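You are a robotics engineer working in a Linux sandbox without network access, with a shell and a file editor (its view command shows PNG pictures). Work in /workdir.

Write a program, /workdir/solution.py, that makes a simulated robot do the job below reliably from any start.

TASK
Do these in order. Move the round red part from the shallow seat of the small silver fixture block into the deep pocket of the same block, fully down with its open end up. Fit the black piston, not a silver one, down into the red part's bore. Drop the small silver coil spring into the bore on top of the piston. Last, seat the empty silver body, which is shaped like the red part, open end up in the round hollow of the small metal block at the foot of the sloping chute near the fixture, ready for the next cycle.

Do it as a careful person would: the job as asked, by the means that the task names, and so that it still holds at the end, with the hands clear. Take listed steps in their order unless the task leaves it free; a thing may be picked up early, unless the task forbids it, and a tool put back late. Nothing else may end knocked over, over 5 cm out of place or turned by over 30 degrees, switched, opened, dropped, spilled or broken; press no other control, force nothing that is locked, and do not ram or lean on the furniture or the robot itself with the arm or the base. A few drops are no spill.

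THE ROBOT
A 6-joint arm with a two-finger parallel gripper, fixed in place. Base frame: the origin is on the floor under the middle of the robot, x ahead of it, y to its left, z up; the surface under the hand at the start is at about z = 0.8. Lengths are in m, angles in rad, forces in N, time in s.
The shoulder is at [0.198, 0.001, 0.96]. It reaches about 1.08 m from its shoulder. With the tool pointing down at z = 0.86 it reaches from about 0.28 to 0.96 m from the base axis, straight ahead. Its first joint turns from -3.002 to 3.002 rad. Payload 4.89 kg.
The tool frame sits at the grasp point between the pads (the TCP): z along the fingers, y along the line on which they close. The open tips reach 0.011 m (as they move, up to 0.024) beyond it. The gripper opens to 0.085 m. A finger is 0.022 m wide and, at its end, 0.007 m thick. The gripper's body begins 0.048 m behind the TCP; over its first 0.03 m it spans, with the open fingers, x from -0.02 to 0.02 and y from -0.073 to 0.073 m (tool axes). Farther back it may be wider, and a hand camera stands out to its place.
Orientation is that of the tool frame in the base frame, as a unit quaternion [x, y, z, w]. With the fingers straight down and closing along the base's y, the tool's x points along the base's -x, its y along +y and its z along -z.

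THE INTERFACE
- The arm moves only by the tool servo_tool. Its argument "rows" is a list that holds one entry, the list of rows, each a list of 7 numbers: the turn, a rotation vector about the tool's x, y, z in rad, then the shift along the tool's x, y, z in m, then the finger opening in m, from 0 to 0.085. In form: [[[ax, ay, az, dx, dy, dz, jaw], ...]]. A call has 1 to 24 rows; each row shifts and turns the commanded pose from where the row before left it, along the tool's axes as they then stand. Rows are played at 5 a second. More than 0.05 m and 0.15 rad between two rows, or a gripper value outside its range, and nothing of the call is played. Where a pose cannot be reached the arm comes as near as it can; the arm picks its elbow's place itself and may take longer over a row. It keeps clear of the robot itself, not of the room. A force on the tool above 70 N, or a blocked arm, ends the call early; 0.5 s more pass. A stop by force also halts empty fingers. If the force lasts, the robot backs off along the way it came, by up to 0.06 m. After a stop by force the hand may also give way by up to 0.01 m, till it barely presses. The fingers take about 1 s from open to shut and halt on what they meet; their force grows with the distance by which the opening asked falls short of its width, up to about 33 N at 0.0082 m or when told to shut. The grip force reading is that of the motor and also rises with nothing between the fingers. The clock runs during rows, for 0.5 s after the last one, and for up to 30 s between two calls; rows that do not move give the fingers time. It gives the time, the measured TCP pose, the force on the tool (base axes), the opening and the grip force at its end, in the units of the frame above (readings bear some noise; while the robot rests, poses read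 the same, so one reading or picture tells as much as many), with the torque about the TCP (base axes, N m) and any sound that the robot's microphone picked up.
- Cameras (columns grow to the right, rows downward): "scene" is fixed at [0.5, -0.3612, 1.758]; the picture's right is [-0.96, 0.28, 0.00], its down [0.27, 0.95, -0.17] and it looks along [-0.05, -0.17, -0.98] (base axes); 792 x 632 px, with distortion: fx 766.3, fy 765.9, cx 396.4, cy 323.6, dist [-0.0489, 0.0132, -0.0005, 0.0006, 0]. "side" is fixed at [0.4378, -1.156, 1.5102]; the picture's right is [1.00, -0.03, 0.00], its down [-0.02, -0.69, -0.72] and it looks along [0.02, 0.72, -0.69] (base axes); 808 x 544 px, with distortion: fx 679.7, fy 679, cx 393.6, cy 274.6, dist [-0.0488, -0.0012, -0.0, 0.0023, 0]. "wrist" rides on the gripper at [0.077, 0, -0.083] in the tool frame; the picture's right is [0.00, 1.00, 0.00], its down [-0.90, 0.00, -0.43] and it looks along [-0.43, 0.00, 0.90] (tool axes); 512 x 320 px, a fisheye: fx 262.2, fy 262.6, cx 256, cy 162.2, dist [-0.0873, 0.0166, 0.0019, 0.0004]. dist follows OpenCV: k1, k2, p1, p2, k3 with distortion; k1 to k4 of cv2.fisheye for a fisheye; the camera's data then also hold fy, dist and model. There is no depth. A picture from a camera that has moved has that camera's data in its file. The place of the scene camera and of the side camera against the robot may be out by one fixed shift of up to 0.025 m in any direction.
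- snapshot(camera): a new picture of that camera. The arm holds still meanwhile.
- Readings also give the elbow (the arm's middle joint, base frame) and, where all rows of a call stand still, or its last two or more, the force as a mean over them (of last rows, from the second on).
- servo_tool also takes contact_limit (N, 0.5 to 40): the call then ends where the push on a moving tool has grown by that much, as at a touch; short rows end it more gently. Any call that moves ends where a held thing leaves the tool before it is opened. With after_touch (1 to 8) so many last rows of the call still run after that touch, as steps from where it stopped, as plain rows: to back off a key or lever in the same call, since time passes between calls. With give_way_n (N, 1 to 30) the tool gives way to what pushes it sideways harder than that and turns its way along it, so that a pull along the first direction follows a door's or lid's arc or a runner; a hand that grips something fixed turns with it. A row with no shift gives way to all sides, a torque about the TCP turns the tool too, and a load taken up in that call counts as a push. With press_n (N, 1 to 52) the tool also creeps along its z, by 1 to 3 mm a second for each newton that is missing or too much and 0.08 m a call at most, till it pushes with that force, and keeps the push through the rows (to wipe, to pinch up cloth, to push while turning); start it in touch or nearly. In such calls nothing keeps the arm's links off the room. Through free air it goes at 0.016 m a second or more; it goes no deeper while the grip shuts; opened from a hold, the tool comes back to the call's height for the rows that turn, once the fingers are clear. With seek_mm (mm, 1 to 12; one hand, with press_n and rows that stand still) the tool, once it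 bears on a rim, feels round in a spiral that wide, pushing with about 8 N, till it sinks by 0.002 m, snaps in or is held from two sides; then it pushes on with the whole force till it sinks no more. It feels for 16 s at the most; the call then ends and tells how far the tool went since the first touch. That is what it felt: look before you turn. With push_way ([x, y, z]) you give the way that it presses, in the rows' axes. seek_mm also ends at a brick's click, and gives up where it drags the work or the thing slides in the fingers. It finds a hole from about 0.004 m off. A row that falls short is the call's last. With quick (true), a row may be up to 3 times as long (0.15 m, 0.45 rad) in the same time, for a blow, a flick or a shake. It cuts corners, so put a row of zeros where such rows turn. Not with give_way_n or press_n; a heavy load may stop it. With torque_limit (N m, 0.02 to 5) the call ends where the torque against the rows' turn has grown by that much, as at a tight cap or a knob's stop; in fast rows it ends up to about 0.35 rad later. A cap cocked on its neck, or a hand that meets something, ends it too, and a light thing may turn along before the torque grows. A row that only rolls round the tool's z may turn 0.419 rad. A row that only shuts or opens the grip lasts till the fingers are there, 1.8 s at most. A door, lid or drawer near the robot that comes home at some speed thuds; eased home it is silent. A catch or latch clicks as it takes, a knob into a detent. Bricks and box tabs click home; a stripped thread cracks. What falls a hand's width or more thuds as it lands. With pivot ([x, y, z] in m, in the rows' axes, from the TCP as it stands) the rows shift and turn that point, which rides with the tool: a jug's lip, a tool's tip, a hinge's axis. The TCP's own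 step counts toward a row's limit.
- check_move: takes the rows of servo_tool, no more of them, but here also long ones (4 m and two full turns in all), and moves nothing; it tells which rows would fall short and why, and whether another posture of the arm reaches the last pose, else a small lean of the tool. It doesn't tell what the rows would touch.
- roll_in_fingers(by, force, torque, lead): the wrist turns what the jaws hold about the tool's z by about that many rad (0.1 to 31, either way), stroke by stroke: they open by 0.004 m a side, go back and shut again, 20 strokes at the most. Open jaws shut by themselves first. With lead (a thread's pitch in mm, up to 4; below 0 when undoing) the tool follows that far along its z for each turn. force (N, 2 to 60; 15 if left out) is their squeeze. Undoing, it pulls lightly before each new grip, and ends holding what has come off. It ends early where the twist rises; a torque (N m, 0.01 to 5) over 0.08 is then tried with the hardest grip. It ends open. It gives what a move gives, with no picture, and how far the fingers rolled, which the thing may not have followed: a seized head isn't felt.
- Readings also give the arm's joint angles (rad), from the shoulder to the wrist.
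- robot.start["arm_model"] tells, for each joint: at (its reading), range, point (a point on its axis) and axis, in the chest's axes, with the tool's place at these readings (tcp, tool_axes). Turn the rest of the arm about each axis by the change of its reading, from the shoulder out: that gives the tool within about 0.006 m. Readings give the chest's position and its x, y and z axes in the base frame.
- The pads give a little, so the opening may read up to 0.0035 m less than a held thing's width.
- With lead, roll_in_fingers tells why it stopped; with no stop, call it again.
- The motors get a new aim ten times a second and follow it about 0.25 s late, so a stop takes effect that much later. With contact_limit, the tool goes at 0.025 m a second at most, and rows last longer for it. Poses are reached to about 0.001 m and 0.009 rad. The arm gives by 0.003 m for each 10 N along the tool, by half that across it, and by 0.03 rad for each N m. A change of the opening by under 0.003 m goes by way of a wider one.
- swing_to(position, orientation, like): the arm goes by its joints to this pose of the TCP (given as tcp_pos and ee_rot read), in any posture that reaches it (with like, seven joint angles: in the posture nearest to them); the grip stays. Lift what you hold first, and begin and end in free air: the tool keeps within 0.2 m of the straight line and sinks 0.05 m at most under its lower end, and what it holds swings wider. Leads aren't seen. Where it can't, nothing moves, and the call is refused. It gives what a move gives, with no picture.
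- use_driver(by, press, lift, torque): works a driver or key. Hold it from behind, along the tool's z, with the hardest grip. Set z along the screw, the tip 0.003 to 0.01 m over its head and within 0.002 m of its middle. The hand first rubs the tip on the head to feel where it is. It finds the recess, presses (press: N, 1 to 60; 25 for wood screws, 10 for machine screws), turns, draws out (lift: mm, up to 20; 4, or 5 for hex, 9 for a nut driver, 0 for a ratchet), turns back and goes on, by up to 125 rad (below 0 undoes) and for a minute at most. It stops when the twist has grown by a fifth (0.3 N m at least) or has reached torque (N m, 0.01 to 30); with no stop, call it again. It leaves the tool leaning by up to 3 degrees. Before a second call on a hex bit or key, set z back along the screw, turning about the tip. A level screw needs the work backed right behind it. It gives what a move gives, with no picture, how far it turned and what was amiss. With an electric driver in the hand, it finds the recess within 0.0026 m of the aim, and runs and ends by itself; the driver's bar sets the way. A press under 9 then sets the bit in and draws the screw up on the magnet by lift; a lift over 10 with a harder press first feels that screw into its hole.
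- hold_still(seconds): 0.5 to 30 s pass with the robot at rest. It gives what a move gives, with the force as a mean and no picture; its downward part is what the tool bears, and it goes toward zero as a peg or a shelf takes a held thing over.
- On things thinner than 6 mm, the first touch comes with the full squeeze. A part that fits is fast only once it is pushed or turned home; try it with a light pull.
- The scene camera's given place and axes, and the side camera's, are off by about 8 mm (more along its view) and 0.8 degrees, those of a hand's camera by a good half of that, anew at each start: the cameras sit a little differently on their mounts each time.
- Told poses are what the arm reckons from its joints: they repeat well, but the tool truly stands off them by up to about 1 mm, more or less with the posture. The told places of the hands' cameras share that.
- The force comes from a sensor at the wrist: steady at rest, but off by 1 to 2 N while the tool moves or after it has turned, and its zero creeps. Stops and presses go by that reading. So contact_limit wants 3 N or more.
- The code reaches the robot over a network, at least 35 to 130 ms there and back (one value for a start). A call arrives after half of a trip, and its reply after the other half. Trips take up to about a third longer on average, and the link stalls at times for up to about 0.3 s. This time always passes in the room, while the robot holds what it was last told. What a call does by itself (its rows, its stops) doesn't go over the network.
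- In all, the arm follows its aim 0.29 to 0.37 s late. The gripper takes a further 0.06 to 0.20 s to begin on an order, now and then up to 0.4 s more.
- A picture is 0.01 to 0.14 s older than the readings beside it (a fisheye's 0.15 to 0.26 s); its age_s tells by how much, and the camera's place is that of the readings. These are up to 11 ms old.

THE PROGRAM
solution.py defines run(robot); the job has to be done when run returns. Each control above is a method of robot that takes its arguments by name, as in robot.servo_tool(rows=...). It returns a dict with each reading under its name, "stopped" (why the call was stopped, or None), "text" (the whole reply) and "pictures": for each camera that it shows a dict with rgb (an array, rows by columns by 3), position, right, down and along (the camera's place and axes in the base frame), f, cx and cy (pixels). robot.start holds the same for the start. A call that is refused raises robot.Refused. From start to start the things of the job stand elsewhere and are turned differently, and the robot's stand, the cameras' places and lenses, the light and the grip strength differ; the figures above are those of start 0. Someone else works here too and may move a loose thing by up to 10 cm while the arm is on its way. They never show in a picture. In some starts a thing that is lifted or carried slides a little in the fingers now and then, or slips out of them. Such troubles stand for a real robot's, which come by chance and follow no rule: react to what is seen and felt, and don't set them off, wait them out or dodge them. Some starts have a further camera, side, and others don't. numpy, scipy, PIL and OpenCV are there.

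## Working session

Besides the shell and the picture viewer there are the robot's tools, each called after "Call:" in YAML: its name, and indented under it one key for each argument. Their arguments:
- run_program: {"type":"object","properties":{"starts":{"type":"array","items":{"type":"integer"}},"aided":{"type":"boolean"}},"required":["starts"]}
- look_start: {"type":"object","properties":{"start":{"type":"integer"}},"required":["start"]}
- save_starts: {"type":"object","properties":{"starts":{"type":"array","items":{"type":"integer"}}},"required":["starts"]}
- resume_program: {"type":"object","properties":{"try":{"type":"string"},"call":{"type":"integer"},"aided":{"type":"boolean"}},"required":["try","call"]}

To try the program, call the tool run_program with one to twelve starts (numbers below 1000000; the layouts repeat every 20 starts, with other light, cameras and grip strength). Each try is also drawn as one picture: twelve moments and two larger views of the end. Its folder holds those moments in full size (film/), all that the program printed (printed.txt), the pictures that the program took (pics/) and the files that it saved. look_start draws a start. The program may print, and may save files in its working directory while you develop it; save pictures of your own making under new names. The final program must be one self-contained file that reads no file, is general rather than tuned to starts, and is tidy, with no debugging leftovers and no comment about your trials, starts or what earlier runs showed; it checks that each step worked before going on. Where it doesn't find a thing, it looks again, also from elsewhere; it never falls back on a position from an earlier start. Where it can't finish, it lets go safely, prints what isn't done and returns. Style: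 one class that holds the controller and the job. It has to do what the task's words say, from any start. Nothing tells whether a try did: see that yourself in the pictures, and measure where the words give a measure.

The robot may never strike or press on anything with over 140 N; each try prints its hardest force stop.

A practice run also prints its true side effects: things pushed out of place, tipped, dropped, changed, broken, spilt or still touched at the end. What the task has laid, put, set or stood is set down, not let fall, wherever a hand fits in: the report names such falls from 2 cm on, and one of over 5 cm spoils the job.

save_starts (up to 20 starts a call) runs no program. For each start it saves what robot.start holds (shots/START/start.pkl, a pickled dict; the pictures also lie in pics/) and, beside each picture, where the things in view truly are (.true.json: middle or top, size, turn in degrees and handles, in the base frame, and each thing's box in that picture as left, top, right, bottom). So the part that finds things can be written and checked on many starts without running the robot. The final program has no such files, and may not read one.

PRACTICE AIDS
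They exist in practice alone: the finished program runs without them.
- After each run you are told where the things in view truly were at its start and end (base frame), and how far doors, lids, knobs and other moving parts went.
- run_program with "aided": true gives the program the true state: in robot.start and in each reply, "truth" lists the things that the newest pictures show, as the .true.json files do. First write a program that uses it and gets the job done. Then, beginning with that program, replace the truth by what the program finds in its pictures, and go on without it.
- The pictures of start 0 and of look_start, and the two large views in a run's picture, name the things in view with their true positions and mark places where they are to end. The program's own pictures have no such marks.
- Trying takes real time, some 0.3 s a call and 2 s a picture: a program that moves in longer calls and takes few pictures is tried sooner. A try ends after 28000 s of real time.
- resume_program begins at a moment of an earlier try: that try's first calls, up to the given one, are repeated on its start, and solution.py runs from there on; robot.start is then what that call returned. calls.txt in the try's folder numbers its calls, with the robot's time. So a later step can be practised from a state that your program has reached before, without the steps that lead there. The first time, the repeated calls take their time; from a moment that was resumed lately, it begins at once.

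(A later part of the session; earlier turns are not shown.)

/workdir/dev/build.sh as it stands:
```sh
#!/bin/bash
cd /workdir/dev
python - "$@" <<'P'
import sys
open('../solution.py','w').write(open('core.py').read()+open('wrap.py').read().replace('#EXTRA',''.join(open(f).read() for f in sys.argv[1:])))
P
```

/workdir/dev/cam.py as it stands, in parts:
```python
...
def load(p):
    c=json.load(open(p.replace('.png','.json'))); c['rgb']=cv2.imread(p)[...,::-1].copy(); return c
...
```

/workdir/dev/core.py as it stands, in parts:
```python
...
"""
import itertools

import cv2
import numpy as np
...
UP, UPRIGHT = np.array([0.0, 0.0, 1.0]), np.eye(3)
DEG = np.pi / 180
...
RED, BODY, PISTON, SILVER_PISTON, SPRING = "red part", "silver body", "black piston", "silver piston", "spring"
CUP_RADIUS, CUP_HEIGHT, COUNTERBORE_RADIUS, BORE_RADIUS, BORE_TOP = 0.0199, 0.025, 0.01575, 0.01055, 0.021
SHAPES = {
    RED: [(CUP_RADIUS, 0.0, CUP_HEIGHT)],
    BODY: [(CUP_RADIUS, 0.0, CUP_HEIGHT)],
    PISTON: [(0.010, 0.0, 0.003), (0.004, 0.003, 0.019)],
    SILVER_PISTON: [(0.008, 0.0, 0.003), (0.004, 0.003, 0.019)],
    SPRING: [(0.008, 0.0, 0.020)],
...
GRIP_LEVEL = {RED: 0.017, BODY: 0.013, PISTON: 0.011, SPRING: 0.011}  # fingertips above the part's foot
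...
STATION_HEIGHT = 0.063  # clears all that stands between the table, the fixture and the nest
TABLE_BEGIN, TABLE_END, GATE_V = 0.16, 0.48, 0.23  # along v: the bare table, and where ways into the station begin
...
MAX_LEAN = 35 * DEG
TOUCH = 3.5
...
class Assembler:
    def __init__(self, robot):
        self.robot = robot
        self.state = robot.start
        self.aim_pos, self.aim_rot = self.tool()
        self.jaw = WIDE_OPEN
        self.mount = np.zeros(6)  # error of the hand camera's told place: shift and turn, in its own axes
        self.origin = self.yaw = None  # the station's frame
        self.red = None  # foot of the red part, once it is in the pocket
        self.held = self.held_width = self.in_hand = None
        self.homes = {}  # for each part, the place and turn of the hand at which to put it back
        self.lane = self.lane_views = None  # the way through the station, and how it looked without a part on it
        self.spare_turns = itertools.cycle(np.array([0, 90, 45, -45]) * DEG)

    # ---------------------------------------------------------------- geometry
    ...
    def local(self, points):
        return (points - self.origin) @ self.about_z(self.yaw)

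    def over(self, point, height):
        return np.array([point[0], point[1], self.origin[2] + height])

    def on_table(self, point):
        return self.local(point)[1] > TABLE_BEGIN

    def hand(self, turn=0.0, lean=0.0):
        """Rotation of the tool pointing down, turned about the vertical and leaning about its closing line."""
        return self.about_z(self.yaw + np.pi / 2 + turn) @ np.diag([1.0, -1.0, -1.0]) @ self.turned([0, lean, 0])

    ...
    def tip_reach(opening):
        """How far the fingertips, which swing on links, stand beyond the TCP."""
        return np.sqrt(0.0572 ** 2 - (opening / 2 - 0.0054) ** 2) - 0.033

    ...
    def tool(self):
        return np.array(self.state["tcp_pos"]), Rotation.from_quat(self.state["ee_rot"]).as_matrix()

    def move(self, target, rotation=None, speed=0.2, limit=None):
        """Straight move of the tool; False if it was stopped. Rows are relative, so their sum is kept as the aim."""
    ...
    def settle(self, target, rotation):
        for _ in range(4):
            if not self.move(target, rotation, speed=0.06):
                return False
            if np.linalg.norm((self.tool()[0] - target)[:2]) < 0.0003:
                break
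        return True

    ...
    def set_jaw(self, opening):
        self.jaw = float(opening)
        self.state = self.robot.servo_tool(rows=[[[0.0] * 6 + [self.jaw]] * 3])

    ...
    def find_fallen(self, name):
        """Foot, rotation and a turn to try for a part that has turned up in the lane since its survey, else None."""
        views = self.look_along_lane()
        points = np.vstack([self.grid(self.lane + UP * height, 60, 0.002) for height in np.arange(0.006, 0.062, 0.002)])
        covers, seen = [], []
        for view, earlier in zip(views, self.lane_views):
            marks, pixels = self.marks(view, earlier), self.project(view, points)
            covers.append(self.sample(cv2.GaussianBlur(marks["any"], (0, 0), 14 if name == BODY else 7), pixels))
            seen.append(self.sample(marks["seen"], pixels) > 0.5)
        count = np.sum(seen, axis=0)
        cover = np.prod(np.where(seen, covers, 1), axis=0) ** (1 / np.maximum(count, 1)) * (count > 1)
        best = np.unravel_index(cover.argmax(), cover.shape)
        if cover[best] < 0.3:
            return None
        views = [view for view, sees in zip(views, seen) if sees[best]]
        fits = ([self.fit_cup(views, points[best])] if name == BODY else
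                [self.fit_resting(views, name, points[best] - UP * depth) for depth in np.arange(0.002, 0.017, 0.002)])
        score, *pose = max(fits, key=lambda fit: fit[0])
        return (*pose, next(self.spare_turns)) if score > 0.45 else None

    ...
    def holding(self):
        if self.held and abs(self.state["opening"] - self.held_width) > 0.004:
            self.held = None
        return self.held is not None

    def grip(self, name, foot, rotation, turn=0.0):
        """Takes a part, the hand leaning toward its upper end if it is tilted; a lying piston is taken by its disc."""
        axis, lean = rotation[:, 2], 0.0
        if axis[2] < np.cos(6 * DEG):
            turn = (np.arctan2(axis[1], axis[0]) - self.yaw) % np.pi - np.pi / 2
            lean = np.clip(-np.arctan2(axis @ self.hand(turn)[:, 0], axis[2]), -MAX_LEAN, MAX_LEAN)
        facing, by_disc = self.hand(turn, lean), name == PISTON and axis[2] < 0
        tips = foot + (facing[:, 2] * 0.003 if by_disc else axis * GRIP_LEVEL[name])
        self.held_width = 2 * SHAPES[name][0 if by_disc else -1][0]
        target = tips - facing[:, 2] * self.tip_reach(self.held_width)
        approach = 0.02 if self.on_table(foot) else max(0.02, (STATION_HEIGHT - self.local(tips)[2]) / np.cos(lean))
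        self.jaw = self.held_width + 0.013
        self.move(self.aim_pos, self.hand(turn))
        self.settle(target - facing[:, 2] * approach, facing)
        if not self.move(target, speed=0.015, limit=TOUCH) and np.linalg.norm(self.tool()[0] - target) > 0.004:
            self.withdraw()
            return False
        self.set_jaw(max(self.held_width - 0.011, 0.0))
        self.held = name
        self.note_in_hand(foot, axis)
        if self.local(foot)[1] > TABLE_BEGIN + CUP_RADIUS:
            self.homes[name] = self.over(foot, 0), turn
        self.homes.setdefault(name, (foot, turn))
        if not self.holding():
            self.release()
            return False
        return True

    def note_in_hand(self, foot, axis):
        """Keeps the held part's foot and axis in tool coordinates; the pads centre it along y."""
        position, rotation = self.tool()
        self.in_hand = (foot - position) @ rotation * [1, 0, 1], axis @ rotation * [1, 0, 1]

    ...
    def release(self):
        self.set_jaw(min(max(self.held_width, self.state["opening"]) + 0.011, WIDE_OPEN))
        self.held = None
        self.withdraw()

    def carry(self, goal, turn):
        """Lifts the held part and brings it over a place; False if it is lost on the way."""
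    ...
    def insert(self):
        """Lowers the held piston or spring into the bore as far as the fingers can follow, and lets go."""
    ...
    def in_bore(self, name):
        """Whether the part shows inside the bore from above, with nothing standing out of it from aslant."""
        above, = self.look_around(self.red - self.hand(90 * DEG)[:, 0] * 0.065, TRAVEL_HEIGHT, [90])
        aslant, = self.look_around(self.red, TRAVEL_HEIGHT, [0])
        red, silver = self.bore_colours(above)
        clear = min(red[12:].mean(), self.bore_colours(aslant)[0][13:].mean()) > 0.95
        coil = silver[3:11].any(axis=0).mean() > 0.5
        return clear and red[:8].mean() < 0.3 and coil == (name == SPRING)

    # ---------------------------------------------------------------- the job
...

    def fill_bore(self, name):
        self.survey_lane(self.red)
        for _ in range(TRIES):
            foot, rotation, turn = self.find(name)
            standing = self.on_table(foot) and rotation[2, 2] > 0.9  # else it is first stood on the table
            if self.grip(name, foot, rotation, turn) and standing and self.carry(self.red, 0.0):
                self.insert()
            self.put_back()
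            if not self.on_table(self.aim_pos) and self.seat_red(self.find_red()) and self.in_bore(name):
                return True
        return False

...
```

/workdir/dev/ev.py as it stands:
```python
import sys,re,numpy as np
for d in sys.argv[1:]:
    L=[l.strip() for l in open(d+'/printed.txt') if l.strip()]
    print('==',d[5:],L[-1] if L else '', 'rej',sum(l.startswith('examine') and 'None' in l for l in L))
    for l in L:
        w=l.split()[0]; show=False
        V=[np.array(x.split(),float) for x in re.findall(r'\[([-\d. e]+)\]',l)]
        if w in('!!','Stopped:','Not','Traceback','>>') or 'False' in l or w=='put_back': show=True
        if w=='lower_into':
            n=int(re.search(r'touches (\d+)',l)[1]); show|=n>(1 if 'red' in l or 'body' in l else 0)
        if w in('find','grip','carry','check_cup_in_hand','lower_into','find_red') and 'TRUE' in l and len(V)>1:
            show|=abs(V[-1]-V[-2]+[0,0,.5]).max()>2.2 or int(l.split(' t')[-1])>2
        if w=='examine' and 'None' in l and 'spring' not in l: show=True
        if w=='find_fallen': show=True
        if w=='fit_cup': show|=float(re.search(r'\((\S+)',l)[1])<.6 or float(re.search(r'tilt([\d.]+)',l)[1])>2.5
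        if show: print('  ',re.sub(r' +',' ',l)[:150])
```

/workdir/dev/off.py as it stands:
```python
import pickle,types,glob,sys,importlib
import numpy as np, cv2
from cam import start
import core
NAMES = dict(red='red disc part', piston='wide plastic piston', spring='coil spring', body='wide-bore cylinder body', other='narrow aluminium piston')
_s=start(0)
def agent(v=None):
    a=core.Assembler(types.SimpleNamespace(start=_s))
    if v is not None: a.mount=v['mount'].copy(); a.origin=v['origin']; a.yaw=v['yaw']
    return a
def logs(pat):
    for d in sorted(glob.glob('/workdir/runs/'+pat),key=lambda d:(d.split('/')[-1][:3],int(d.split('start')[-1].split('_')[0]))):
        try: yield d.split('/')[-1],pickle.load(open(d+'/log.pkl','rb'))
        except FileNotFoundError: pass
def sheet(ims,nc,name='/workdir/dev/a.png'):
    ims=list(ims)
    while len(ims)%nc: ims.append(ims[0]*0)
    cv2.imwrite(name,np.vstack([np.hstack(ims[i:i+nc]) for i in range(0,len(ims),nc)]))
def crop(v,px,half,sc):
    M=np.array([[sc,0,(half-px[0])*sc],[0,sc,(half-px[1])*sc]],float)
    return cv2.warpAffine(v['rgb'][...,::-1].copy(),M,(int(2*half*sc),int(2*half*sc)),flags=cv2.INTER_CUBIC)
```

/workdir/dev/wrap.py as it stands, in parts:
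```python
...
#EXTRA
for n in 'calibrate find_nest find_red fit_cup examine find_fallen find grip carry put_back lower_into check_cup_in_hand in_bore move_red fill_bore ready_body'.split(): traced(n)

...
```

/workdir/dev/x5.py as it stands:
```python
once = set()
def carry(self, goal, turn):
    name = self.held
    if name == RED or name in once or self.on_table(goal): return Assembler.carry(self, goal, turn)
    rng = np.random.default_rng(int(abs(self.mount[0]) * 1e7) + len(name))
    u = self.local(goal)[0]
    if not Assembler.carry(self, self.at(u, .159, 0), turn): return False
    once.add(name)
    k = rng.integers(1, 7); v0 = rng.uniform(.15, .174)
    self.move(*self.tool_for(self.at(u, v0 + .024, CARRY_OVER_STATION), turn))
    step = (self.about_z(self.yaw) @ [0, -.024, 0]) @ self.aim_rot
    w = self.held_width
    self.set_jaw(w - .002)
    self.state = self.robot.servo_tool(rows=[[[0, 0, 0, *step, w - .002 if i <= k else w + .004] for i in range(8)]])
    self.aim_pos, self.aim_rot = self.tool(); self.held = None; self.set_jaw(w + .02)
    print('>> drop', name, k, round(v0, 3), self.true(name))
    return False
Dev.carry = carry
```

```bash
cd /workdir && python - <<'P'
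s=open('dev/core.py').read()
def rep(a,b,n=1):
    global s
    assert s.count(a)==n,(s.count(a),a)
    s=s.replace(a,b)
def between(a,b,new):
    global s
    i=s.index(a); j=s.index(b,i); s=s[:i]+new+s[j:]
rep('import itertools\n\n','')
rep('''        self.spare_turns = itertools.cycle(np.array([0, 90, 45, -45]) * DEG)
''','')
rep('(*pose, next(self.spare_turns))','(*pose, 0.0)')
rep('Foot, rotation and a turn to try for a part','Foot, rotation and turn of the hand for a part')
between('    def grip(self','    def note_in_hand(','''    def reach_for(self, tips, width, turn, lean=0.0):
        """Brings the fingertips down to a place, on either side of a thing of some width; False if they are blocked."""
        facing = self.hand(turn, lean)
        target = tips - facing[:, 2] * self.tip_reach(width)
        approach = 0.02 if self.on_table(tips) else max(0.02, (STATION_HEIGHT - self.local(tips)[2]) / np.cos(lean))
        above = target - facing[:, 2] * approach
        self.jaw = width + 0.013
        self.move(self.aim_pos, self.hand(turn))
        if not self.settle(above, facing):
            return False
        if self.move(target, speed=0.015, limit=TOUCH) or np.linalg.norm(self.tool()[0] - target) < 0.004:
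            return True
        self.move(above, speed=0.05)
        return False

    def grip(self, name, foot, rotation, turn=0.0):
        """Takes a part, the hand leaning toward its upper end if it is tilted; a lying piston is taken by its disc."""
        axis, lean = rotation[:, 2], 0.0
        if axis[2] < np.cos(6 * DEG):
            turn = (np.arctan2(axis[1], axis[0]) - self.yaw) % np.pi - np.pi / 2
            lean = np.clip(-np.arctan2(axis @ self.hand(turn)[:, 0], axis[2]), -MAX_LEAN, MAX_LEAN)
        tips, width = foot + axis * GRIP_LEVEL[name], 2 * SHAPES[name][-1][0]
        if name == PISTON and axis[2] < 0:
            tips, width = foot + self.hand(turn, lean)[:, 2] * 0.003, 2 * SHAPES[name][0][0]
        if name not in self.homes or self.local(foot)[1] > TABLE_BEGIN + CUP_RADIUS:
            self.homes[name] = self.over(foot, 0) if self.on_table(foot) else foot, turn
        if not self.reach_for(tips, width, turn, lean):
            return False
        self.set_jaw(max(width - 0.011, 0.0))
        return self.confirm_grip(name, width, foot, axis)

    def retrieve(self, name, foot, rotation):
        """Takes a small part from among the station's hardware with the hand upright, whichever way the part lies."""
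        length = SHAPES[name][-1][2]
        under = foot + (rotation[:, 2] - UP) * length / 2
        for turn in (0, 90 * DEG):
            for aside in (0, 0.004, -0.004, 0.008, -0.008):
                if self.reach_for(under + UP * 0.004 + self.hand(turn)[:, 0] * aside, length, turn):
                    self.set_jaw(0.0)
                    return self.confirm_grip(name, np.clip(self.state["opening"], 0.008, length), under, UP)
        return False

    def confirm_grip(self, name, width, foot, axis):
        self.held, self.held_width = name, width
        self.note_in_hand(foot, axis)
        if not self.holding():
            self.release()
        return self.holding()

''')
rep('''            standing = self.on_table(foot) and rotation[2, 2] > 0.9  # else it is first stood on the table
            if self.grip(name, foot, rotation, turn) and standing and self.carry(self.red, 0.0):
                self.insert()
''','''            if not self.on_table(foot):
                self.retrieve(name, foot, rotation)
            elif self.grip(name, foot, rotation, turn) and rotation[2, 2] > 0.9 and self.carry(self.red, 0.0):
                self.insert()
''')
rep('''    def fill_bore(self, name):
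''','''    def fill_bore(self, name):
        """Puts the piston or the spring into the bore; one that has fallen is first stood up on the table."""
''')
rep('''.mean()) > 0.95
        coil = silver[3:11].any(axis=0).mean() > 0.5
        return clear and red[:8].mean() < 0.3 and coil == (name == SPRING)
''','''.mean()) > 0.98
        piston = red[:8].mean() < 0.3 and silver[:3].mean() < 0.25
        coil = silver[3:11].any(axis=0).mean() > 0.5
        return clear and piston and coil == (name == SPRING)
''')
open('dev/core.py','w').write(s)
P
awk 'length>120' dev/core.py
sed -i 's/find_fallen find grip/find_fallen find retrieve grip/' dev/wrap.py
sed -i "s/if w=='find_fallen': show=True/if w in('find_fallen','retrieve'): show=True/" dev/ev.py
dev/build.sh x5.py
```

```text
(no output)
```

Call:
run_program:
  starts: [4,5,7,8,10,13]
  aided: true

```text
start 4: the program ran to its end; ended at 877 s after 574 calls; force stops 0; side effects: none; picture: runs/016_start4/film.png
truly, at the start (base frame, m): red disc part middle [0.534, -0.753, 0.839], turned -135.0 degrees; deep fixture pocket top [0.568, -0.72, 0.814], turned -135.0 degrees; wide plastic piston middle [0.081, -0.665, 0.809], turned 58.0 degrees; bore of the red disc part top [0.534, -0.753, 0.829], turned -135.0 degrees; coil spring middle [0.241, -0.543, 0.806], turned 48.0 degrees; wide-bore cylinder body middle [0.165, -0.735, 0.812], turned -21.0 degrees; pick-up nest top [0.667, -0.644, 0.83], turned 9.0 degrees
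truly, at the end (base frame, m): red disc part middle [0.568, -0.721, 0.826], turned -135.0 degrees; deep fixture pocket top [0.568, -0.72, 0.814], turned -135.0 degrees; wide plastic piston middle [0.568, -0.722, 0.826], turned 12.0 degrees; bore of the red disc part top [0.568, -0.721, 0.816], turned -135.0 degrees; wide-bore cylinder body middle [0.165, -0.735, 0.812], turned -21.0 degrees; pick-up nest top [0.667, -0.644, 0.83], turned 9.0 degrees; narrow aluminium piston middle [0.34, -0.54, 0.809], turned -135.0 degrees; upper coils middle [0.54, -0.698, 0.808], slid to -0.0 (shut 0.0, open 0.008); spring feeder slide middle [0.421, -0.88, 0.826], slid to 0.0 (shut 0.0, open 0.066)
truly, parts that move: upper coils slides from 0 (shut) to 8 (open) mm: 0 at the start, 0 to 0 on the way, -0 at the end; spring feeder slide slides from 0 (shut) to 66 (open) mm: 0 at the start, 0 to 0 on the way, 0 at the end; clamp knob turns from 0 (shut) to 180 (open) degrees: 0 at the start, 0 to 0 on the way, 0 at the end; slotted stop bar slides from 0 (shut) to 40 (open) mm: 0 at the start, 0 to 0 on the way, 0 at the end; cap pusher slides from 0 (shut) to 83 (open) mm: 0 at the start, 0 to 0 on the way, 0 at the end; height probe slides from 0 (shut) to 64 (open) mm: 0 at the start, 0 to 0 on the way, 0 at the end; top drawer slides from 0 (shut) to 315 (open) mm: 0 at the start, 0 to 0 on the way, 0 at the end; press ram slides from 0 (shut) to 40 (open) mm: 0 at the start, 0 to 0 on the way, 0 at the end

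start 5: the program ran to its end; ended at 678 s after 432 calls; force stops 0; side effects: none; picture: runs/016_start5/film.png
truly, at the start (base frame, m): red disc part middle [0.499, -0.718, 0.839], turned -135.0 degrees; deep fixture pocket top [0.533, -0.685, 0.814], turned -135.0 degrees; wide plastic piston middle [0.411, -0.33, 0.809], turned 32.0 degrees; bore of the red disc part top [0.499, -0.718, 0.829], turned -135.0 degrees; coil spring middle [0.463, -0.46, 0.806], turned -74.0 degrees; wide-bore cylinder body middle [0.255, -0.63, 0.812], turned 108.0 degrees; pick-up nest top [0.632, -0.609, 0.83], turned 9.0 degrees; narrow aluminium piston middle [0.492, -0.317, 0.809], turned -135.0 degrees; upper coils middle [0.463, -0.46, 0.814], slid to 0.0 (shut 0.0, open 0.008)
truly, at the end (base frame, m): red disc part middle [0.533, -0.685, 0.826], turned -135.0 degrees; deep fixture pocket top [0.533, -0.685, 0.814], turned -135.0 degrees; wide plastic piston middle [0.511, -0.651, 0.807], turned 70.0 degrees; bore of the red disc part top [0.533, -0.685, 0.816], turned -135.0 degrees; coil spring middle [0.463, -0.46, 0.806], turned -74.0 degrees; wide-bore cylinder body middle [0.255, -0.63, 0.812], turned 108.0 degrees; pick-up nest top [0.632, -0.609, 0.83], turned 9.0 degrees; narrow aluminium piston middle [0.492, -0.317, 0.809], turned -135.0 degrees; upper coils middle [0.463, -0.46, 0.814], slid to 0.0 (shut 0.0, open 0.008); height probe middle [0.905, -0.382, 0.897], slid to 0.0 (shut 0.0, open 0.064); slotted stop bar middle [0.802, -0.535, 0.806], slid to 0.0 (shut 0.0, open 0.04); clamp knob middle [0.771, -0.566, 0.818], turned to 0.0 degrees (shut 0.0, open 180.0)
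truly, parts that move: upper coils slides from 0 (shut) to 8 (open) mm: 0 at the start, 0 to 0 on the way, 0 at the end; spring feeder slide slides from 0 (shut) to 66 (open) mm: 0 at the start, 0 to 0 on the way, 0 at the end; clamp knob turns from 0 (shut) to 180 (open) degrees: 0 at the start, 0 to 0 on the way, 0 at the end; slotted stop bar slides from 0 (shut) to 40 (open) mm: 0 at the start, 0 to 0 on the way, 0 at the end; cap pusher slides from 0 (shut) to 83 (open) mm: 0 at the start, 0 to 0 on the way, 0 at the end; height probe slides from 0 (shut) to 64 (open) mm: 0 at the start, 0 to 0 on the way, 0 at the end

start 7: the program ran to its end; ended at 1038 s after 666 calls; force stops 0; side effects: none; picture: runs/016_start7/film.png
truly, at the start (base frame, m): red disc part middle [0.534, -0.683, 0.839], turned -135.0 degrees; deep fixture pocket top [0.568, -0.649, 0.814], turned -135.0 degrees; wide plastic piston middle [0.455, -0.204, 0.809], turned 150.0 degrees; bore of the red disc part top [0.534, -0.683, 0.829], turned -135.0 degrees; coil spring middle [0.278, -0.575, 0.806], turned 101.0 degrees; wide-bore cylinder body middle [0.11, -0.687, 0.812], turned 120.0 degrees; pick-up nest top [0.667, -0.574, 0.83], turned 9.0 degrees; upper coils middle [0.278, -0.575, 0.814], slid to 0.0 (shut 0.0, open 0.008); narrow aluminium piston middle [0.442, -0.3, 0.809], turned -135.0 degrees
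truly, at the end (base frame, m): red disc part middle [0.568, -0.65, 0.826], turned -135.0 degrees; deep fixture pocket top [0.568, -0.649, 0.814], turned -135.0 degrees; wide plastic piston middle [0.54, -0.625, 0.807], turned -20.0 degrees; bore of the red disc part top [0.568, -0.65, 0.816], turned -135.0 degrees; coil spring middle [0.278, -0.575, 0.806], turned 101.0 degrees; wide-bore cylinder body middle [0.11, -0.687, 0.812], turned 120.0 degrees; pick-up nest top [0.667, -0.574, 0.83], turned 9.0 degrees; upper coils middle [0.278, -0.575, 0.814], slid to 0.0 (shut 0.0, open 0.008); narrow aluminium piston middle [0.442, -0.3, 0.809], turned -135.0 degrees; spring feeder slide middle [0.421, -0.809, 0.826], slid to 0.0 (shut 0.0, open 0.066)
truly, parts that move: upper coils slides from 0 (shut) to 8 (open) mm: 0 at the start, 0 to 0 on the way, 0 at the end; spring feeder slide slides from 0 (shut) to 66 (open) mm: 0 at the start, 0 to 0 on the way, 0 at the end; clamp knob turns from 0 (shut) to 180 (open) degrees: 0 at the start, 0 to 0 on the way, 0 at the end; slotted stop bar slides from 0 (shut) to 40 (open) mm: 0 at the start, 0 to 0 on the way, 0 at the end; height probe slides from 0 (shut) to 64 (open) mm: 0 at the start, 0 to 0 on the way, 0 at the end; cap pusher slides from 0 (shut) to 83 (open) mm: 0 at the start, 0 to 0 on the way, 0 at the end

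start 8: the program ran to its end; ended at 1569 s after 986 calls; force stops 0; side effects: none; picture: runs/016_start8/film.png
truly, at the start (base frame, m): red disc part middle [0.499, -0.718, 0.839], turned -135.0 degrees; deep fixture pocket top [0.533, -0.685, 0.814], turned -135.0 degrees; wide plastic piston middle [0.202, -0.638, 0.809], turned -145.0 degrees; bore of the red disc part top [0.499, -0.718, 0.829], turned -135.0 degrees; coil spring middle [0.05, -0.59, 0.806], turned 178.0 degrees; wide-bore cylinder body middle [0.215, -0.721, 0.812], turned -76.0 degrees; pick-up nest top [0.632, -0.609, 0.83], turned 9.0 degrees; upper coils middle [0.05, -0.59, 0.814], slid to 0.0 (shut 0.0, open 0.008)
truly, at the end (base frame, m): red disc part middle [0.533, -0.685, 0.826], turned -135.0 degrees; deep fixture pocket top [0.533, -0.685, 0.814], turned -135.0 degrees; wide plastic piston middle [0.533, -0.686, 0.825], turned -156.0 degrees; bore of the red disc part top [0.533, -0.685, 0.816], turned -135.0 degrees; coil spring middle [0.508, -0.659, 0.806], turned 164.0 degrees; wide-bore cylinder body middle [0.215, -0.721, 0.812], turned -76.0 degrees; pick-up nest top [0.632, -0.609, 0.83], turned 9.0 degrees; narrow aluminium piston middle [0.388, -0.421, 0.809], turned -135.0 degrees; upper coils middle [0.508, -0.659, 0.814], slid to 0.0 (shut 0.0, open 0.008); spring feeder slide middle [0.386, -0.844, 0.826], slid to 0.0 (shut 0.0, open 0.066)
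truly, parts that move: upper coils slides from 0 (shut) to 8 (open) mm: 0 at the start, 0 to 0 on the way, 0 at the end; spring feeder slide slides from 0 (shut) to 66 (open) mm: 0 at the start, 0 to 0 on the way, 0 at the end; clamp knob turns from 0 (shut) to 180 (open) degrees: 0 at the start, 0 to 0 on the way, 0 at the end; slotted stop bar slides from 0 (shut) to 40 (open) mm: 0 at the start, 0 to 0 on the way, 0 at the end; cap pusher slides from 0 (shut) to 83 (open) mm: 0 at the start, 0 to 0 on the way, 0 at the end; height probe slides from 0 (shut) to 64 (open) mm: 0 at the start, 0 to 0 on the way, 0 at the end

start 10: the program ran to its end; ended at 589 s after 378 calls; force stops 0; side effects: none; picture: runs/016_start10/film.png
truly, at the start (base frame, m): red disc part middle [0.534, -0.683, 0.839], turned -135.0 degrees; deep fixture pocket top [0.568, -0.649, 0.814], turned -135.0 degrees; wide plastic piston middle [0.313, -0.384, 0.809], turned 126.0 degrees; bore of the red disc part top [0.534, -0.683, 0.829], turned -135.0 degrees; coil spring middle [0.137, -0.798, 0.806], turned 20.0 degrees; wide-bore cylinder body middle [0.233, -0.486, 0.812], turned 112.0 degrees; pick-up nest top [0.667, -0.574, 0.83], turned 9.0 degrees; narrow aluminium piston middle [0.338, -0.471, 0.809], turned -135.0 degrees
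truly, at the end (base frame, m): red disc part middle [0.568, -0.649, 0.826], turned -135.0 degrees; deep fixture pocket top [0.568, -0.649, 0.814], turned -135.0 degrees; wide plastic piston middle [0.567, -0.649, 0.825], turned 146.0 degrees; bore of the red disc part top [0.568, -0.649, 0.816], turned -135.0 degrees; coil spring middle [0.569, -0.649, 0.825], turned 10.0 degrees; wide-bore cylinder body middle [0.523, -0.426, 0.82], turned 150.0 degrees; pick-up nest top [0.667, -0.574, 0.83], turned 9.0 degrees; spring feeder slide middle [0.421, -0.809, 0.826], slid to 0.0 (shut 0.0, open 0.066)
truly, parts that move: spring feeder slide slides from 0 (shut) to 66 (open) mm: 0 at the start, 0 to 0 on the way, 0 at the end; upper coils slides from 0 (shut) to 8 (open) mm: 0 at the start, 0 to 0.1 on the way, 0 at the end; clamp knob turns from 0 (shut) to 180 (open) degrees: 0 at the start, 0 to 0 on the way, 0 at the end; slotted stop bar slides from 0 (shut) to 40 (open) mm: 0 at the start, 0 to 0 on the way, 0 at the end; cap pusher slides from 0 (shut) to 83 (open) mm: 0 at the start, 0 to 0 on the way, 0 at the end; height probe slides from 0 (shut) to 64 (open) mm: 0 at the start, 0 to 0 on the way, 0 at the end

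start 13: the program ran to its end; ended at 1303 s after 785 calls; force stops 0; side effects: none; picture: runs/016_start13/film.png
truly, at the start (base frame, m): red disc part middle [0.605, -0.683, 0.839], turned -135.0 degrees; deep fixture pocket top [0.639, -0.649, 0.814], turned -135.0 degrees; wide plastic piston middle [0.551, -0.422, 0.809], turned 109.0 degrees; bore of the red disc part top [0.605, -0.683, 0.829], turned -135.0 degrees; coil spring middle [0.3, -0.431, 0.806], turned -121.0 degrees; wide-bore cylinder body middle [0.193, -0.745, 0.812], turned -76.0 degrees; pick-up nest top [0.738, -0.574, 0.83], turned 9.0 degrees; narrow aluminium piston middle [0.491, -0.388, 0.809], turned -135.0 degrees; upper coils middle [0.3, -0.431, 0.814], slid to 0.0 (shut 0.0, open 0.008)
truly, at the end (base frame, m): red disc part middle [0.639, -0.65, 0.826], turned -135.0 degrees; deep fixture pocket top [0.639, -0.649, 0.814], turned -135.0 degrees; wide plastic piston middle [0.611, -0.626, 0.807], turned -7.0 degrees; bore of the red disc part top [0.639, -0.65, 0.816], turned -135.0 degrees; coil spring middle [0.3, -0.431, 0.806], turned -121.0 degrees; wide-bore cylinder body middle [0.193, -0.745, 0.812], turned -76.0 degrees; pick-up nest top [0.738, -0.574, 0.83], turned 9.0 degrees; narrow aluminium piston middle [0.491, -0.388, 0.809], turned -135.0 degrees; upper coils middle [0.3, -0.431, 0.814], slid to 0.0 (shut 0.0, open 0.008); spring feeder slide middle [0.492, -0.809, 0.826], slid to 0.0 (shut 0.0, open 0.066)
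truly, parts that move: upper coils slides from 0 (shut) to 8 (open) mm: 0 at the start, 0 to 0 on the way, 0 at the end; spring feeder slide slides from 0 (shut) to 66 (open) mm: 0 at the start, 0 to 0 on the way, 0 at the end; clamp knob turns from 0 (shut) to 180 (open) degrees: 0 at the start, 0 to 0 on the way, 0 at the end; slotted stop bar slides from 0 (shut) to 40 (open) mm: 0 at the start, 0 to 0 on the way, 0 at the end; height probe slides from 0 (shut) to 64 (open) mm: 0 at the start, 0 to 0 on the way, 0 at the end; cap pusher slides from 0 (shut) to 83 (open) mm: 0 at the start, 0 to 0 on the way, 0 at the end
```

```bash
cd /workdir && python dev/ev.py runs/016* | grep -v "it sank\|fit_cup\|check_cup\|lower_into.*True\|examine\|in_bore\|carry.*False" | sed 's/black //; s/silver //; s/ v[0-9]* -> / /' | cut -c1-120
```

```text
== 016_start10 END t 589.0 cpu 45 calls 379 views 121 rej 3
   >> drop piston 1 0.153 TRUE [ 48.3 176.5 -0.9] t0
   >> drop spring 1 0.159 TRUE [ 48.3 182.1 -0.4] t0
   >> drop body 4 0.162 TRUE [174.2 190.5 7.1] t90
   find_fallen body #327 None TRUE [174.2 190.5 7.1] t90
   Stopped: the body was not found
   Not done: body into the block at the chute
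== 016_start13 END t 1303.0 cpu 91 calls 786 views 163 rej 12
   >> drop piston 5 0.17 TRUE [44.4 36.1 -2. ] t110
   find_fallen piston #137 ([44. 44.9 12.4] tilt107.0 0.000) TRUE [44.4 36.1 -2. ] t110
   find piston #137 ([44. 44.9 12.4] tilt107.0 0.000) TRUE [44.4 36.1 -2. ] t110
   retrieve piston #203 False TRUE [44.4 36.1 -2. ] t110
   find_fallen piston #259 ([43.9 44.9 12.4] tilt107.0 0.000) TRUE [44.4 36.1 -2. ] t110
   find piston #259 ([43.9 44.9 12.4] tilt107.0 0.000) TRUE [44.4 36.1 -2. ] t110
   retrieve piston #313 False TRUE [44.4 36.1 -2. ] t110
   find_fallen piston #369 ([44. 44.6 12.4] tilt107.0 0.000) TRUE [44.4 36.1 -2. ] t110
   find piston #369 ([44. 44.6 12.4] tilt107.0 0.000) TRUE [44.4 36.1 -2. ] t110
   retrieve piston #428 False TRUE [44.4 36.1 -2. ] t110
   find_fallen piston #484 ([44. 44.8 12.4] tilt107.0 0.000) TRUE [44.4 36.1 -2. ] t110
   find piston #484 ([44. 44.8 12.4] tilt107.0 0.000) TRUE [44.4 36.1 -2. ] t110
   retrieve piston #542 False TRUE [44.4 36.1 -2. ] t110
   find_fallen piston #598 ([43.8 44.8 12.4] tilt107.0 0.000) TRUE [44.4 36.1 -2. ] t110
   find piston #598 ([43.8 44.8 12.4] tilt107.0 0.000) TRUE [44.4 36.1 -2. ] t110
   retrieve piston #653 False TRUE [44.4 36.1 -2. ] t110
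   find_fallen piston #709 ([44.1 44.9 12.4] tilt107.0 0.000) TRUE [44.4 36.1 -2. ] t110
   find piston #709 ([44.1 44.9 12.4] tilt107.0 0.000) TRUE [44.4 36.1 -2. ] t110
   retrieve piston #768 False TRUE [44.4 36.1 -2. ] t110
   fill_bore piston #782 False TRUE [44.4 36.1 -2. ] t110
   Not done: piston into the bore; spring onto the piston; body into the block at the chute
== 016_start4 END t 877.1 cpu 66 calls 575 views 174 rej 18
   >> drop piston 6 0.159 TRUE [46.6 -0.2 15.6] t176
   >> drop spring 5 0.168 TRUE [43.8 43.7 1.1] t90
   find_fallen spring #221 ([43.8 36.7 -2. ] tilt0.0 0.000) TRUE [43.8 43.7 1.1] t90
   find spring #221 ([43.8 36.7 -2. ] tilt0.0 0.000) TRUE [43.8 43.7 1.1] t90
   retrieve spring #283 False TRUE [43.8 43.7 1.1] t90
   find_fallen spring #359 ([44.3 36.7 -2. ] tilt0.0 0.000) TRUE [43.8 43.7 1.1] t90
   find spring #359 ([44.3 36.7 -2. ] tilt0.0 0.000) TRUE [43.8 43.7 1.1] t90
   retrieve spring #407 False TRUE [43.8 43.7 1.1] t90
   find_fallen spring #473 None TRUE [43.8 43.7 1.1] t90
   Stopped: the spring was not found
   Not done: spring onto the piston; body into the block at the chute
== 016_start5 END t 677.9 cpu 65 calls 433 views 117 rej 7
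   >> drop piston 6 0.17 TRUE [56.9 39.6 -3.4] t110
   find_fallen piston #138 ([64. 37.4 10.4] tilt107.0 0.000) TRUE [56.9 39.6 -3.4] t110
   find piston #138 ([64. 37.4 10.4] tilt107.0 0.000) TRUE [56.9 39.6 -3.4] t110
   retrieve piston #201 False TRUE [56.9 39.6 -3.4] t110
   find_fallen piston #247 ([64.4 37.3 10.4] tilt107.0 0.000) TRUE [56.9 39.6 -3.4] t110
   find piston #247 ([64.4 37.3 10.4] tilt107.0 0.000) TRUE [56.9 39.6 -3.4] t110
   retrieve piston #305 False TRUE [56.9 39.6 -3.4] t110
   find_fallen piston #351 None TRUE [56.9 39.6 -3.4] t110
   Stopped: the piston was not found
   Not done: piston into the bore; spring onto the piston; body into the block at the chute
== 016_start7 END t 1037.5 cpu 69 calls 667 views 126 rej 5
   !! call 82 stopped in row 13: the held thing left the tool; the commanded pose is now the measured on [ 47.1 229.2 69
   >> drop piston 4 0.151 TRUE [44.5 37.6 -2.3] t110
   find_fallen piston #152 ([45.4 44.9 12.4] tilt107.0 0.000) TRUE [44.5 37.6 -2.3] t110
   find piston #152 ([45.4 44.9 12.4] tilt107.0 0.000) TRUE [44.5 37.6 -2.3] t110
   retrieve piston #216 False TRUE [44.5 37.6 -2.3] t110
   find_fallen piston #262 ([45.4 44.6 12.4] tilt107.0 0.000) TRUE [44.5 37.6 -2.3] t110
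   find piston #262 ([45.4 44.6 12.4] tilt107.0 0.000) TRUE [44.5 37.6 -2.3] t110
   retrieve piston #319 False TRUE [44.5 37.6 -2.3] t110
   find_fallen piston #365 ([45.2 44.9 12.4] tilt107.0 0.000) TRUE [44.5 37.6 -2.3] t110
   find piston #365 ([45.2 44.9 12.4] tilt107.0 0.000) TRUE [44.5 37.6 -2.3] t110
   retrieve piston #429 False TRUE [44.5 37.6 -2.3] t110
   find_fallen piston #475 ([45.1 44.7 12.4] tilt107.0 0.000) TRUE [44.5 37.6 -2.3] t110
   find piston #475 ([45.1 44.7 12.4] tilt107.0 0.000) TRUE [44.5 37.6 -2.3] t110
   retrieve piston #539 False TRUE [44.5 37.6 -2.3] t110
   find_fallen piston #585 ([45.2 44.8 12.4] tilt107.0 0.000) TRUE [44.5 37.6 -2.3] t110
   find piston #585 ([45.2 44.8 12.4] tilt107.0 0.000) TRUE [44.5 37.6 -2.3] t110
   retrieve piston #649 False TRUE [44.5 37.6 -2.3] t110
   fill_bore piston #663 False TRUE [44.5 37.6 -2.3] t110
   Not done: piston into the bore; spring onto the piston; body into the block at the chute
== 016_start8 END t 1569.2 cpu 97 calls 987 views 235 rej 22
   >> drop piston 6 0.162 TRUE [47.4 18.3 38.3] t0
   find_fallen piston #133 ([47.5 18.4 36. ] tilt0.0 0.000) TRUE [47.4 18.3 38.3] t0
   find piston #133 ([47.5 18.4 36. ] tilt0.0 0.000) TRUE [47.4 18.3 38.3] t0
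   retrieve piston #137 True TRUE [47.4 18.3 38.3] t0
   carry piston #141 True foot [-153.3 267. 34.2] open 0.0076 TRUE [-153.5 267.2 37.3] t0
   put_back piston #144 None TRUE [-152.1 265.8 -0.7] t0
   >> drop spring 5 0.154 TRUE [48.1 36. -0.2] t0
   find_fallen spring #305 ([48.3 35.2 2. ] tilt0.0 0.000) TRUE [48.1 36. -0.2] t0
   retrieve spring #361 False TRUE [48.1 36. -0.2] t0
   find_fallen spring #427 ([48.6 35.5 2. ] tilt0.0 0.000) TRUE [48.1 36. -0.2] t0
   retrieve spring #477 False TRUE [48.1 36. -0.2] t0
   find_fallen spring #543 ([48.5 35.6 2. ] tilt0.0 0.000) TRUE [48.1 36. -0.2] t0
   retrieve spring #598 False TRUE [48.1 36. -0.2] t0
   find_fallen spring #664 ([48.3 35.9 2. ] tilt0.0 0.000) TRUE [48.1 36. -0.2] t0
   retrieve spring #728 False TRUE [48.1 36. -0.2] t0
   find_fallen spring #794 ([47.5 35.3 0. ] tilt0.0 0.000) TRUE [48.1 36. -0.2] t0
   retrieve spring #847 False TRUE [48.1 36. -0.2] t0
   find_fallen spring #913 ([48. 35.3 0. ] tilt0.0 0.000) TRUE [48.1 36. -0.2] t0
   retrieve spring #969 False TRUE [48.1 36. -0.2] t0
   fill_bore spring #983 False TRUE [48.1 36. -0.2] t0
   Not done: spring onto the piston; body into the block at the chute
```

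```bash
cd /workdir/dev && cat > t_gap.py <<'P'
from off import *
from scipy.spatial.transform import Rotation
for d,a0,a1 in (('016_start13',137,203),('016_start8',305,361),('016_start5',138,201),('016_start7',152,216)):
    L=next(logs(d))[1]; a=agent(L[-1]); C=pickle.load(open('/workdir/runs/'+d+'/calls.pkl','rb'))
    print(d,[(a.local(np.array(c['tcp_pos'])+Rotation.from_quat(c['ee_rot']).as_matrix()[:,2]*a.tip_reach(c['opening']))*1e3).round(1).tolist() for c in C[a0:a1] if c['args'].get('contact_limit')][:7])
P
python t_gap.py
```

```text
016_start13 [[45.2, 35.8, 30.4], [44.8, 39.9, 35.2], [44.8, 32.1, 30.4], [45.1, 43.6, 35.2], [45.1, 27.7, 30.1], [44.3, 35.0, 39.1], [41.0, 35.8, 39.0]]
016_start8 [[48.7, 35.3, 30.2], [47.8, 38.8, 35.2], [48.4, 31.7, 30.1], [48.3, 42.6, 35.0], [48.0, 27.1, 30.1], [48.0, 35.5, 39.1], [44.8, 34.7, 39.1]]
016_start5 [[54.8, 39.2, 35.3], [55.2, 43.6, 35.0], [55.1, 35.7, 30.0], [55.1, 47.5, 35.1], [55.4, 31.7, 30.1], [55.1, 39.2, 38.9], [51.6, 39.1, 39.0]]
016_start7 [[44.8, 35.8, 30.1], [44.6, 39.7, 35.0], [44.5, 31.8, 30.0], [44.3, 43.7, 35.0], [44.6, 28.3, 30.3], [44.6, 35.5, 38.8], [40.8, 35.7, 38.8]]
```

```bash
cd /workdir && python - <<'P'
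s=open('dev/core.py').read()
a='''                    return self.confirm_grip(name, np.clip(self.state["opening"], 0.008, length), under, UP)
        return False
'''
b='''                    return self.confirm_grip(name, np.clip(self.state["opening"], 0.008, length), under, UP)
        raise RuntimeError(f"the {name} has fallen where the fingers don't fit")
'''
assert a in s
open('dev/core.py','w').write(s.replace(a,b))
P
sed -i 's/k = rng.integers(1, 7); v0 = rng.uniform(.15, .174)/k = 2; v0 = rng.uniform(.148, .168)/; s/if name == RED or/if name in (RED, BODY) or/' dev/x5.py; dev/build.sh x5.py
```

```text
(no output)
```

Call:
run_program:
  starts: [5,8,9,17]
  aided: true

```text
start 5: the program ran to its end; ended at 295 s after 190 calls; force stops 0; side effects: none; picture: runs/017_start5/film.png
truly, at the start (base frame, m): red disc part middle [0.499, -0.718, 0.839], turned -135.0 degrees; deep fixture pocket top [0.533, -0.685, 0.814], turned -135.0 degrees; wide plastic piston middle [0.411, -0.33, 0.809], turned 32.0 degrees; bore of the red disc part top [0.499, -0.718, 0.829], turned -135.0 degrees; coil spring middle [0.463, -0.46, 0.806], turned -74.0 degrees; wide-bore cylinder body middle [0.255, -0.63, 0.812], turned 108.0 degrees; pick-up nest top [0.632, -0.609, 0.83], turned 9.0 degrees; narrow aluminium piston middle [0.492, -0.317, 0.809], turned -135.0 degrees; upper coils middle [0.463, -0.46, 0.814], slid to 0.0 (shut 0.0, open 0.008)
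truly, at the end (base frame, m): red disc part middle [0.533, -0.685, 0.826], turned -135.0 degrees; deep fixture pocket top [0.533, -0.685, 0.814], turned -135.0 degrees; wide plastic piston middle [0.343, -0.622, 0.807], turned 17.0 degrees; bore of the red disc part top [0.533, -0.685, 0.816], turned -135.0 degrees; coil spring middle [0.463, -0.46, 0.806], turned -74.0 degrees; wide-bore cylinder body middle [0.255, -0.63, 0.812], turned 108.0 degrees; pick-up nest top [0.632, -0.609, 0.83], turned 9.0 degrees; upper coils middle [0.463, -0.46, 0.814], slid to 0.0 (shut 0.0, open 0.008); spring feeder slide middle [0.386, -0.844, 0.826], slid to 0.0 (shut 0.0, open 0.066); narrow aluminium piston middle [0.492, -0.317, 0.809], turned -135.0 degrees
truly, parts that move: upper coils slides from 0 (shut) to 8 (open) mm: 0 at the start, 0 to 0 on the way, 0 at the end; spring feeder slide slides from 0 (shut) to 66 (open) mm: 0 at the start, 0 to 0 on the way, 0 at the end; clamp knob turns from 0 (shut) to 180 (open) degrees: 0 at the start, 0 to 0 on the way, 0 at the end; slotted stop bar slides from 0 (shut) to 40 (open) mm: 0 at the start, 0 to 0 on the way, 0 at the end; cap pusher slides from 0 (shut) to 83 (open) mm: 0 at the start, 0 to 0 on the way, 0 at the end; height probe slides from 0 (shut) to 64 (open) mm: 0 at the start, 0 to 0 on the way, 0 at the end

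start 8: the program ran to its end; ended at 713 s after 430 calls; force stops 0; side effects: none; picture: runs/017_start8/film.png
truly, at the start (base frame, m): red disc part middle [0.499, -0.718, 0.839], turned -135.0 degrees; deep fixture pocket top [0.533, -0.685, 0.814], turned -135.0 degrees; wide plastic piston middle [0.202, -0.638, 0.809], turned -145.0 degrees; bore of the red disc part top [0.499, -0.718, 0.829], turned -135.0 degrees; coil spring middle [0.05, -0.59, 0.806], turned 178.0 degrees; wide-bore cylinder body middle [0.215, -0.721, 0.812], turned -76.0 degrees; pick-up nest top [0.632, -0.609, 0.83], turned 9.0 degrees; upper coils middle [0.05, -0.59, 0.814], slid to 0.0 (shut 0.0, open 0.008)
truly, at the end (base frame, m): red disc part middle [0.533, -0.685, 0.826], turned -135.0 degrees; deep fixture pocket top [0.533, -0.685, 0.814], turned -135.0 degrees; wide plastic piston middle [0.532, -0.685, 0.825], turned 163.0 degrees; bore of the red disc part top [0.533, -0.685, 0.816], turned -135.0 degrees; coil spring middle [0.406, -0.676, 0.808], turned -40.0 degrees; wide-bore cylinder body middle [0.215, -0.721, 0.812], turned -76.0 degrees; pick-up nest top [0.632, -0.609, 0.83], turned 9.0 degrees; narrow aluminium piston middle [0.388, -0.421, 0.809], turned -135.0 degrees; upper coils middle [0.411, -0.669, 0.808], slid to 0.0 (shut 0.0, open 0.008); spring feeder slide middle [0.386, -0.844, 0.826], slid to 0.0 (shut 0.0, open 0.066)
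truly, parts that move: upper coils slides from 0 (shut) to 8 (open) mm: 0 at the start, 0 to 0 on the way, 0 at the end; spring feeder slide slides from 0 (shut) to 66 (open) mm: 0 at the start, 0 to 0 on the way, 0 at the end; clamp knob turns from 0 (shut) to 180 (open) degrees: 0 at the start, 0 to 0 on the way, 0 at the end; slotted stop bar slides from 0 (shut) to 40 (open) mm: 0 at the start, 0 to 0 on the way, 0 at the end; cap pusher slides from 0 (shut) to 83 (open) mm: 0 at the start, 0 to 0 on the way, 0 at the end; height probe slides from 0 (shut) to 64 (open) mm: 0 at the start, 0 to 0 on the way, 0 at the end

start 9: the program ran to its end; ended at 758 s after 469 calls; force stops 0; side effects: none; picture: runs/017_start9/film.png
truly, at the start (base frame, m): red disc part middle [0.57, -0.647, 0.839], turned -135.0 degrees; deep fixture pocket top [0.604, -0.614, 0.814], turned -135.0 degrees; wide plastic piston middle [0.322, -0.538, 0.809], turned 12.0 degrees; bore of the red disc part top [0.57, -0.647, 0.829], turned -135.0 degrees; coil spring middle [0.581, -0.303, 0.806], turned -98.0 degrees; wide-bore cylinder body middle [0.248, -0.407, 0.812], turned -40.0 degrees; pick-up nest top [0.703, -0.538, 0.83], turned 9.0 degrees; narrow aluminium piston middle [0.54, -0.328, 0.809], turned -135.0 degrees
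truly, at the end (base frame, m): red disc part middle [0.603, -0.614, 0.826], turned -135.0 degrees; deep fixture pocket top [0.604, -0.614, 0.814], turned -135.0 degrees; wide plastic piston middle [0.602, -0.614, 0.825], turned 6.0 degrees; bore of the red disc part top [0.603, -0.614, 0.816], turned -135.0 degrees; coil spring middle [0.603, -0.615, 0.825], turned -146.0 degrees; wide-bore cylinder body middle [0.704, -0.539, 0.842], turned 14.0 degrees; pick-up nest top [0.703, -0.538, 0.83], turned 9.0 degrees; narrow aluminium piston middle [0.54, -0.328, 0.809], turned -135.0 degrees; upper coils middle [0.603, -0.615, 0.833], slid to 0.0 (shut 0.0, open 0.008); clamp knob middle [0.842, -0.495, 0.818], turned to 0.0 degrees (shut 0.0, open 180.0)
truly, parts that move: upper coils slides from 0 (shut) to 8 (open) mm: 0 at the start, 0 to 8 on the way, 0 at the end; spring feeder slide slides from 0 (shut) to 66 (open) mm: 0 at the start, 0 to 0 on the way, 0 at the end; clamp knob turns from 0 (shut) to 180 (open) degrees: 0 at the start, 0 to 0 on the way, 0 at the end; slotted stop bar slides from 0 (shut) to 40 (open) mm: 0 at the start, 0 to 0 on the way, 0 at the end; cap pusher slides from 0 (shut) to 83 (open) mm: 0 at the start, 0 to 0 on the way, 0 at the end; height probe slides from 0 (shut) to 64 (open) mm: 0 at the start, 0 to 0 on the way, 0 at the end

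start 17: the program ran to its end; ended at 329 s after 198 calls; force stops 0; side effects: none; picture: runs/017_start17/film.png
truly, at the start (base frame, m): red disc part middle [0.534, -0.683, 0.839], turned -135.0 degrees; deep fixture pocket top [0.568, -0.649, 0.814], turned -135.0 degrees; wide plastic piston middle [0.383, -0.346, 0.809], turned -164.0 degrees; bore of the red disc part top [0.534, -0.683, 0.829], turned -135.0 degrees; coil spring middle [0.29, -0.559, 0.806], turned 97.0 degrees; wide-bore cylinder body middle [0.303, -0.636, 0.812], turned -130.0 degrees; pick-up nest top [0.667, -0.574, 0.83], turned 9.0 degrees; narrow aluminium piston middle [0.39, -0.419, 0.809], turned -135.0 degrees; upper coils middle [0.29, -0.559, 0.814], slid to 0.0 (shut 0.0, open 0.008)
truly, at the end (base frame, m): red disc part middle [0.568, -0.649, 0.826], turned -135.0 degrees; deep fixture pocket top [0.568, -0.649, 0.814], turned -135.0 degrees; wide plastic piston middle [0.465, -0.619, 0.807], turned 64.0 degrees; bore of the red disc part top [0.568, -0.649, 0.816], turned -135.0 degrees; coil spring middle [0.29, -0.559, 0.806], turned 97.0 degrees; wide-bore cylinder body middle [0.303, -0.636, 0.812], turned -130.0 degrees; pick-up nest top [0.667, -0.574, 0.83], turned 9.0 degrees; upper coils middle [0.29, -0.559, 0.814], slid to 0.0 (shut 0.0, open 0.008); narrow aluminium piston middle [0.39, -0.419, 0.809], turned -135.0 degrees; spring feeder slide middle [0.421, -0.809, 0.826], slid to 0.0 (shut 0.0, open 0.066)
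truly, parts that move: upper coils slides from 0 (shut) to 8 (open) mm: 0 at the start, 0 to 0 on the way, 0 at the end; spring feeder slide slides from 0 (shut) to 66 (open) mm: 0 at the start, 0 to 0 on the way, 0 at the end; clamp knob turns from 0 (shut) to 180 (open) degrees: 0 at the start, 0 to 0 on the way, 0 at the end; slotted stop bar slides from 0 (shut) to 40 (open) mm: 0 at the start, 0 to 0 on the way, 0 at the end; cap pusher slides from 0 (shut) to 83 (open) mm: 0 at the start, 0 to 0 on the way, 0 at the end; height probe slides from 0 (shut) to 64 (open) mm: 0 at the start, 0 to 0 on the way, 0 at the end
```

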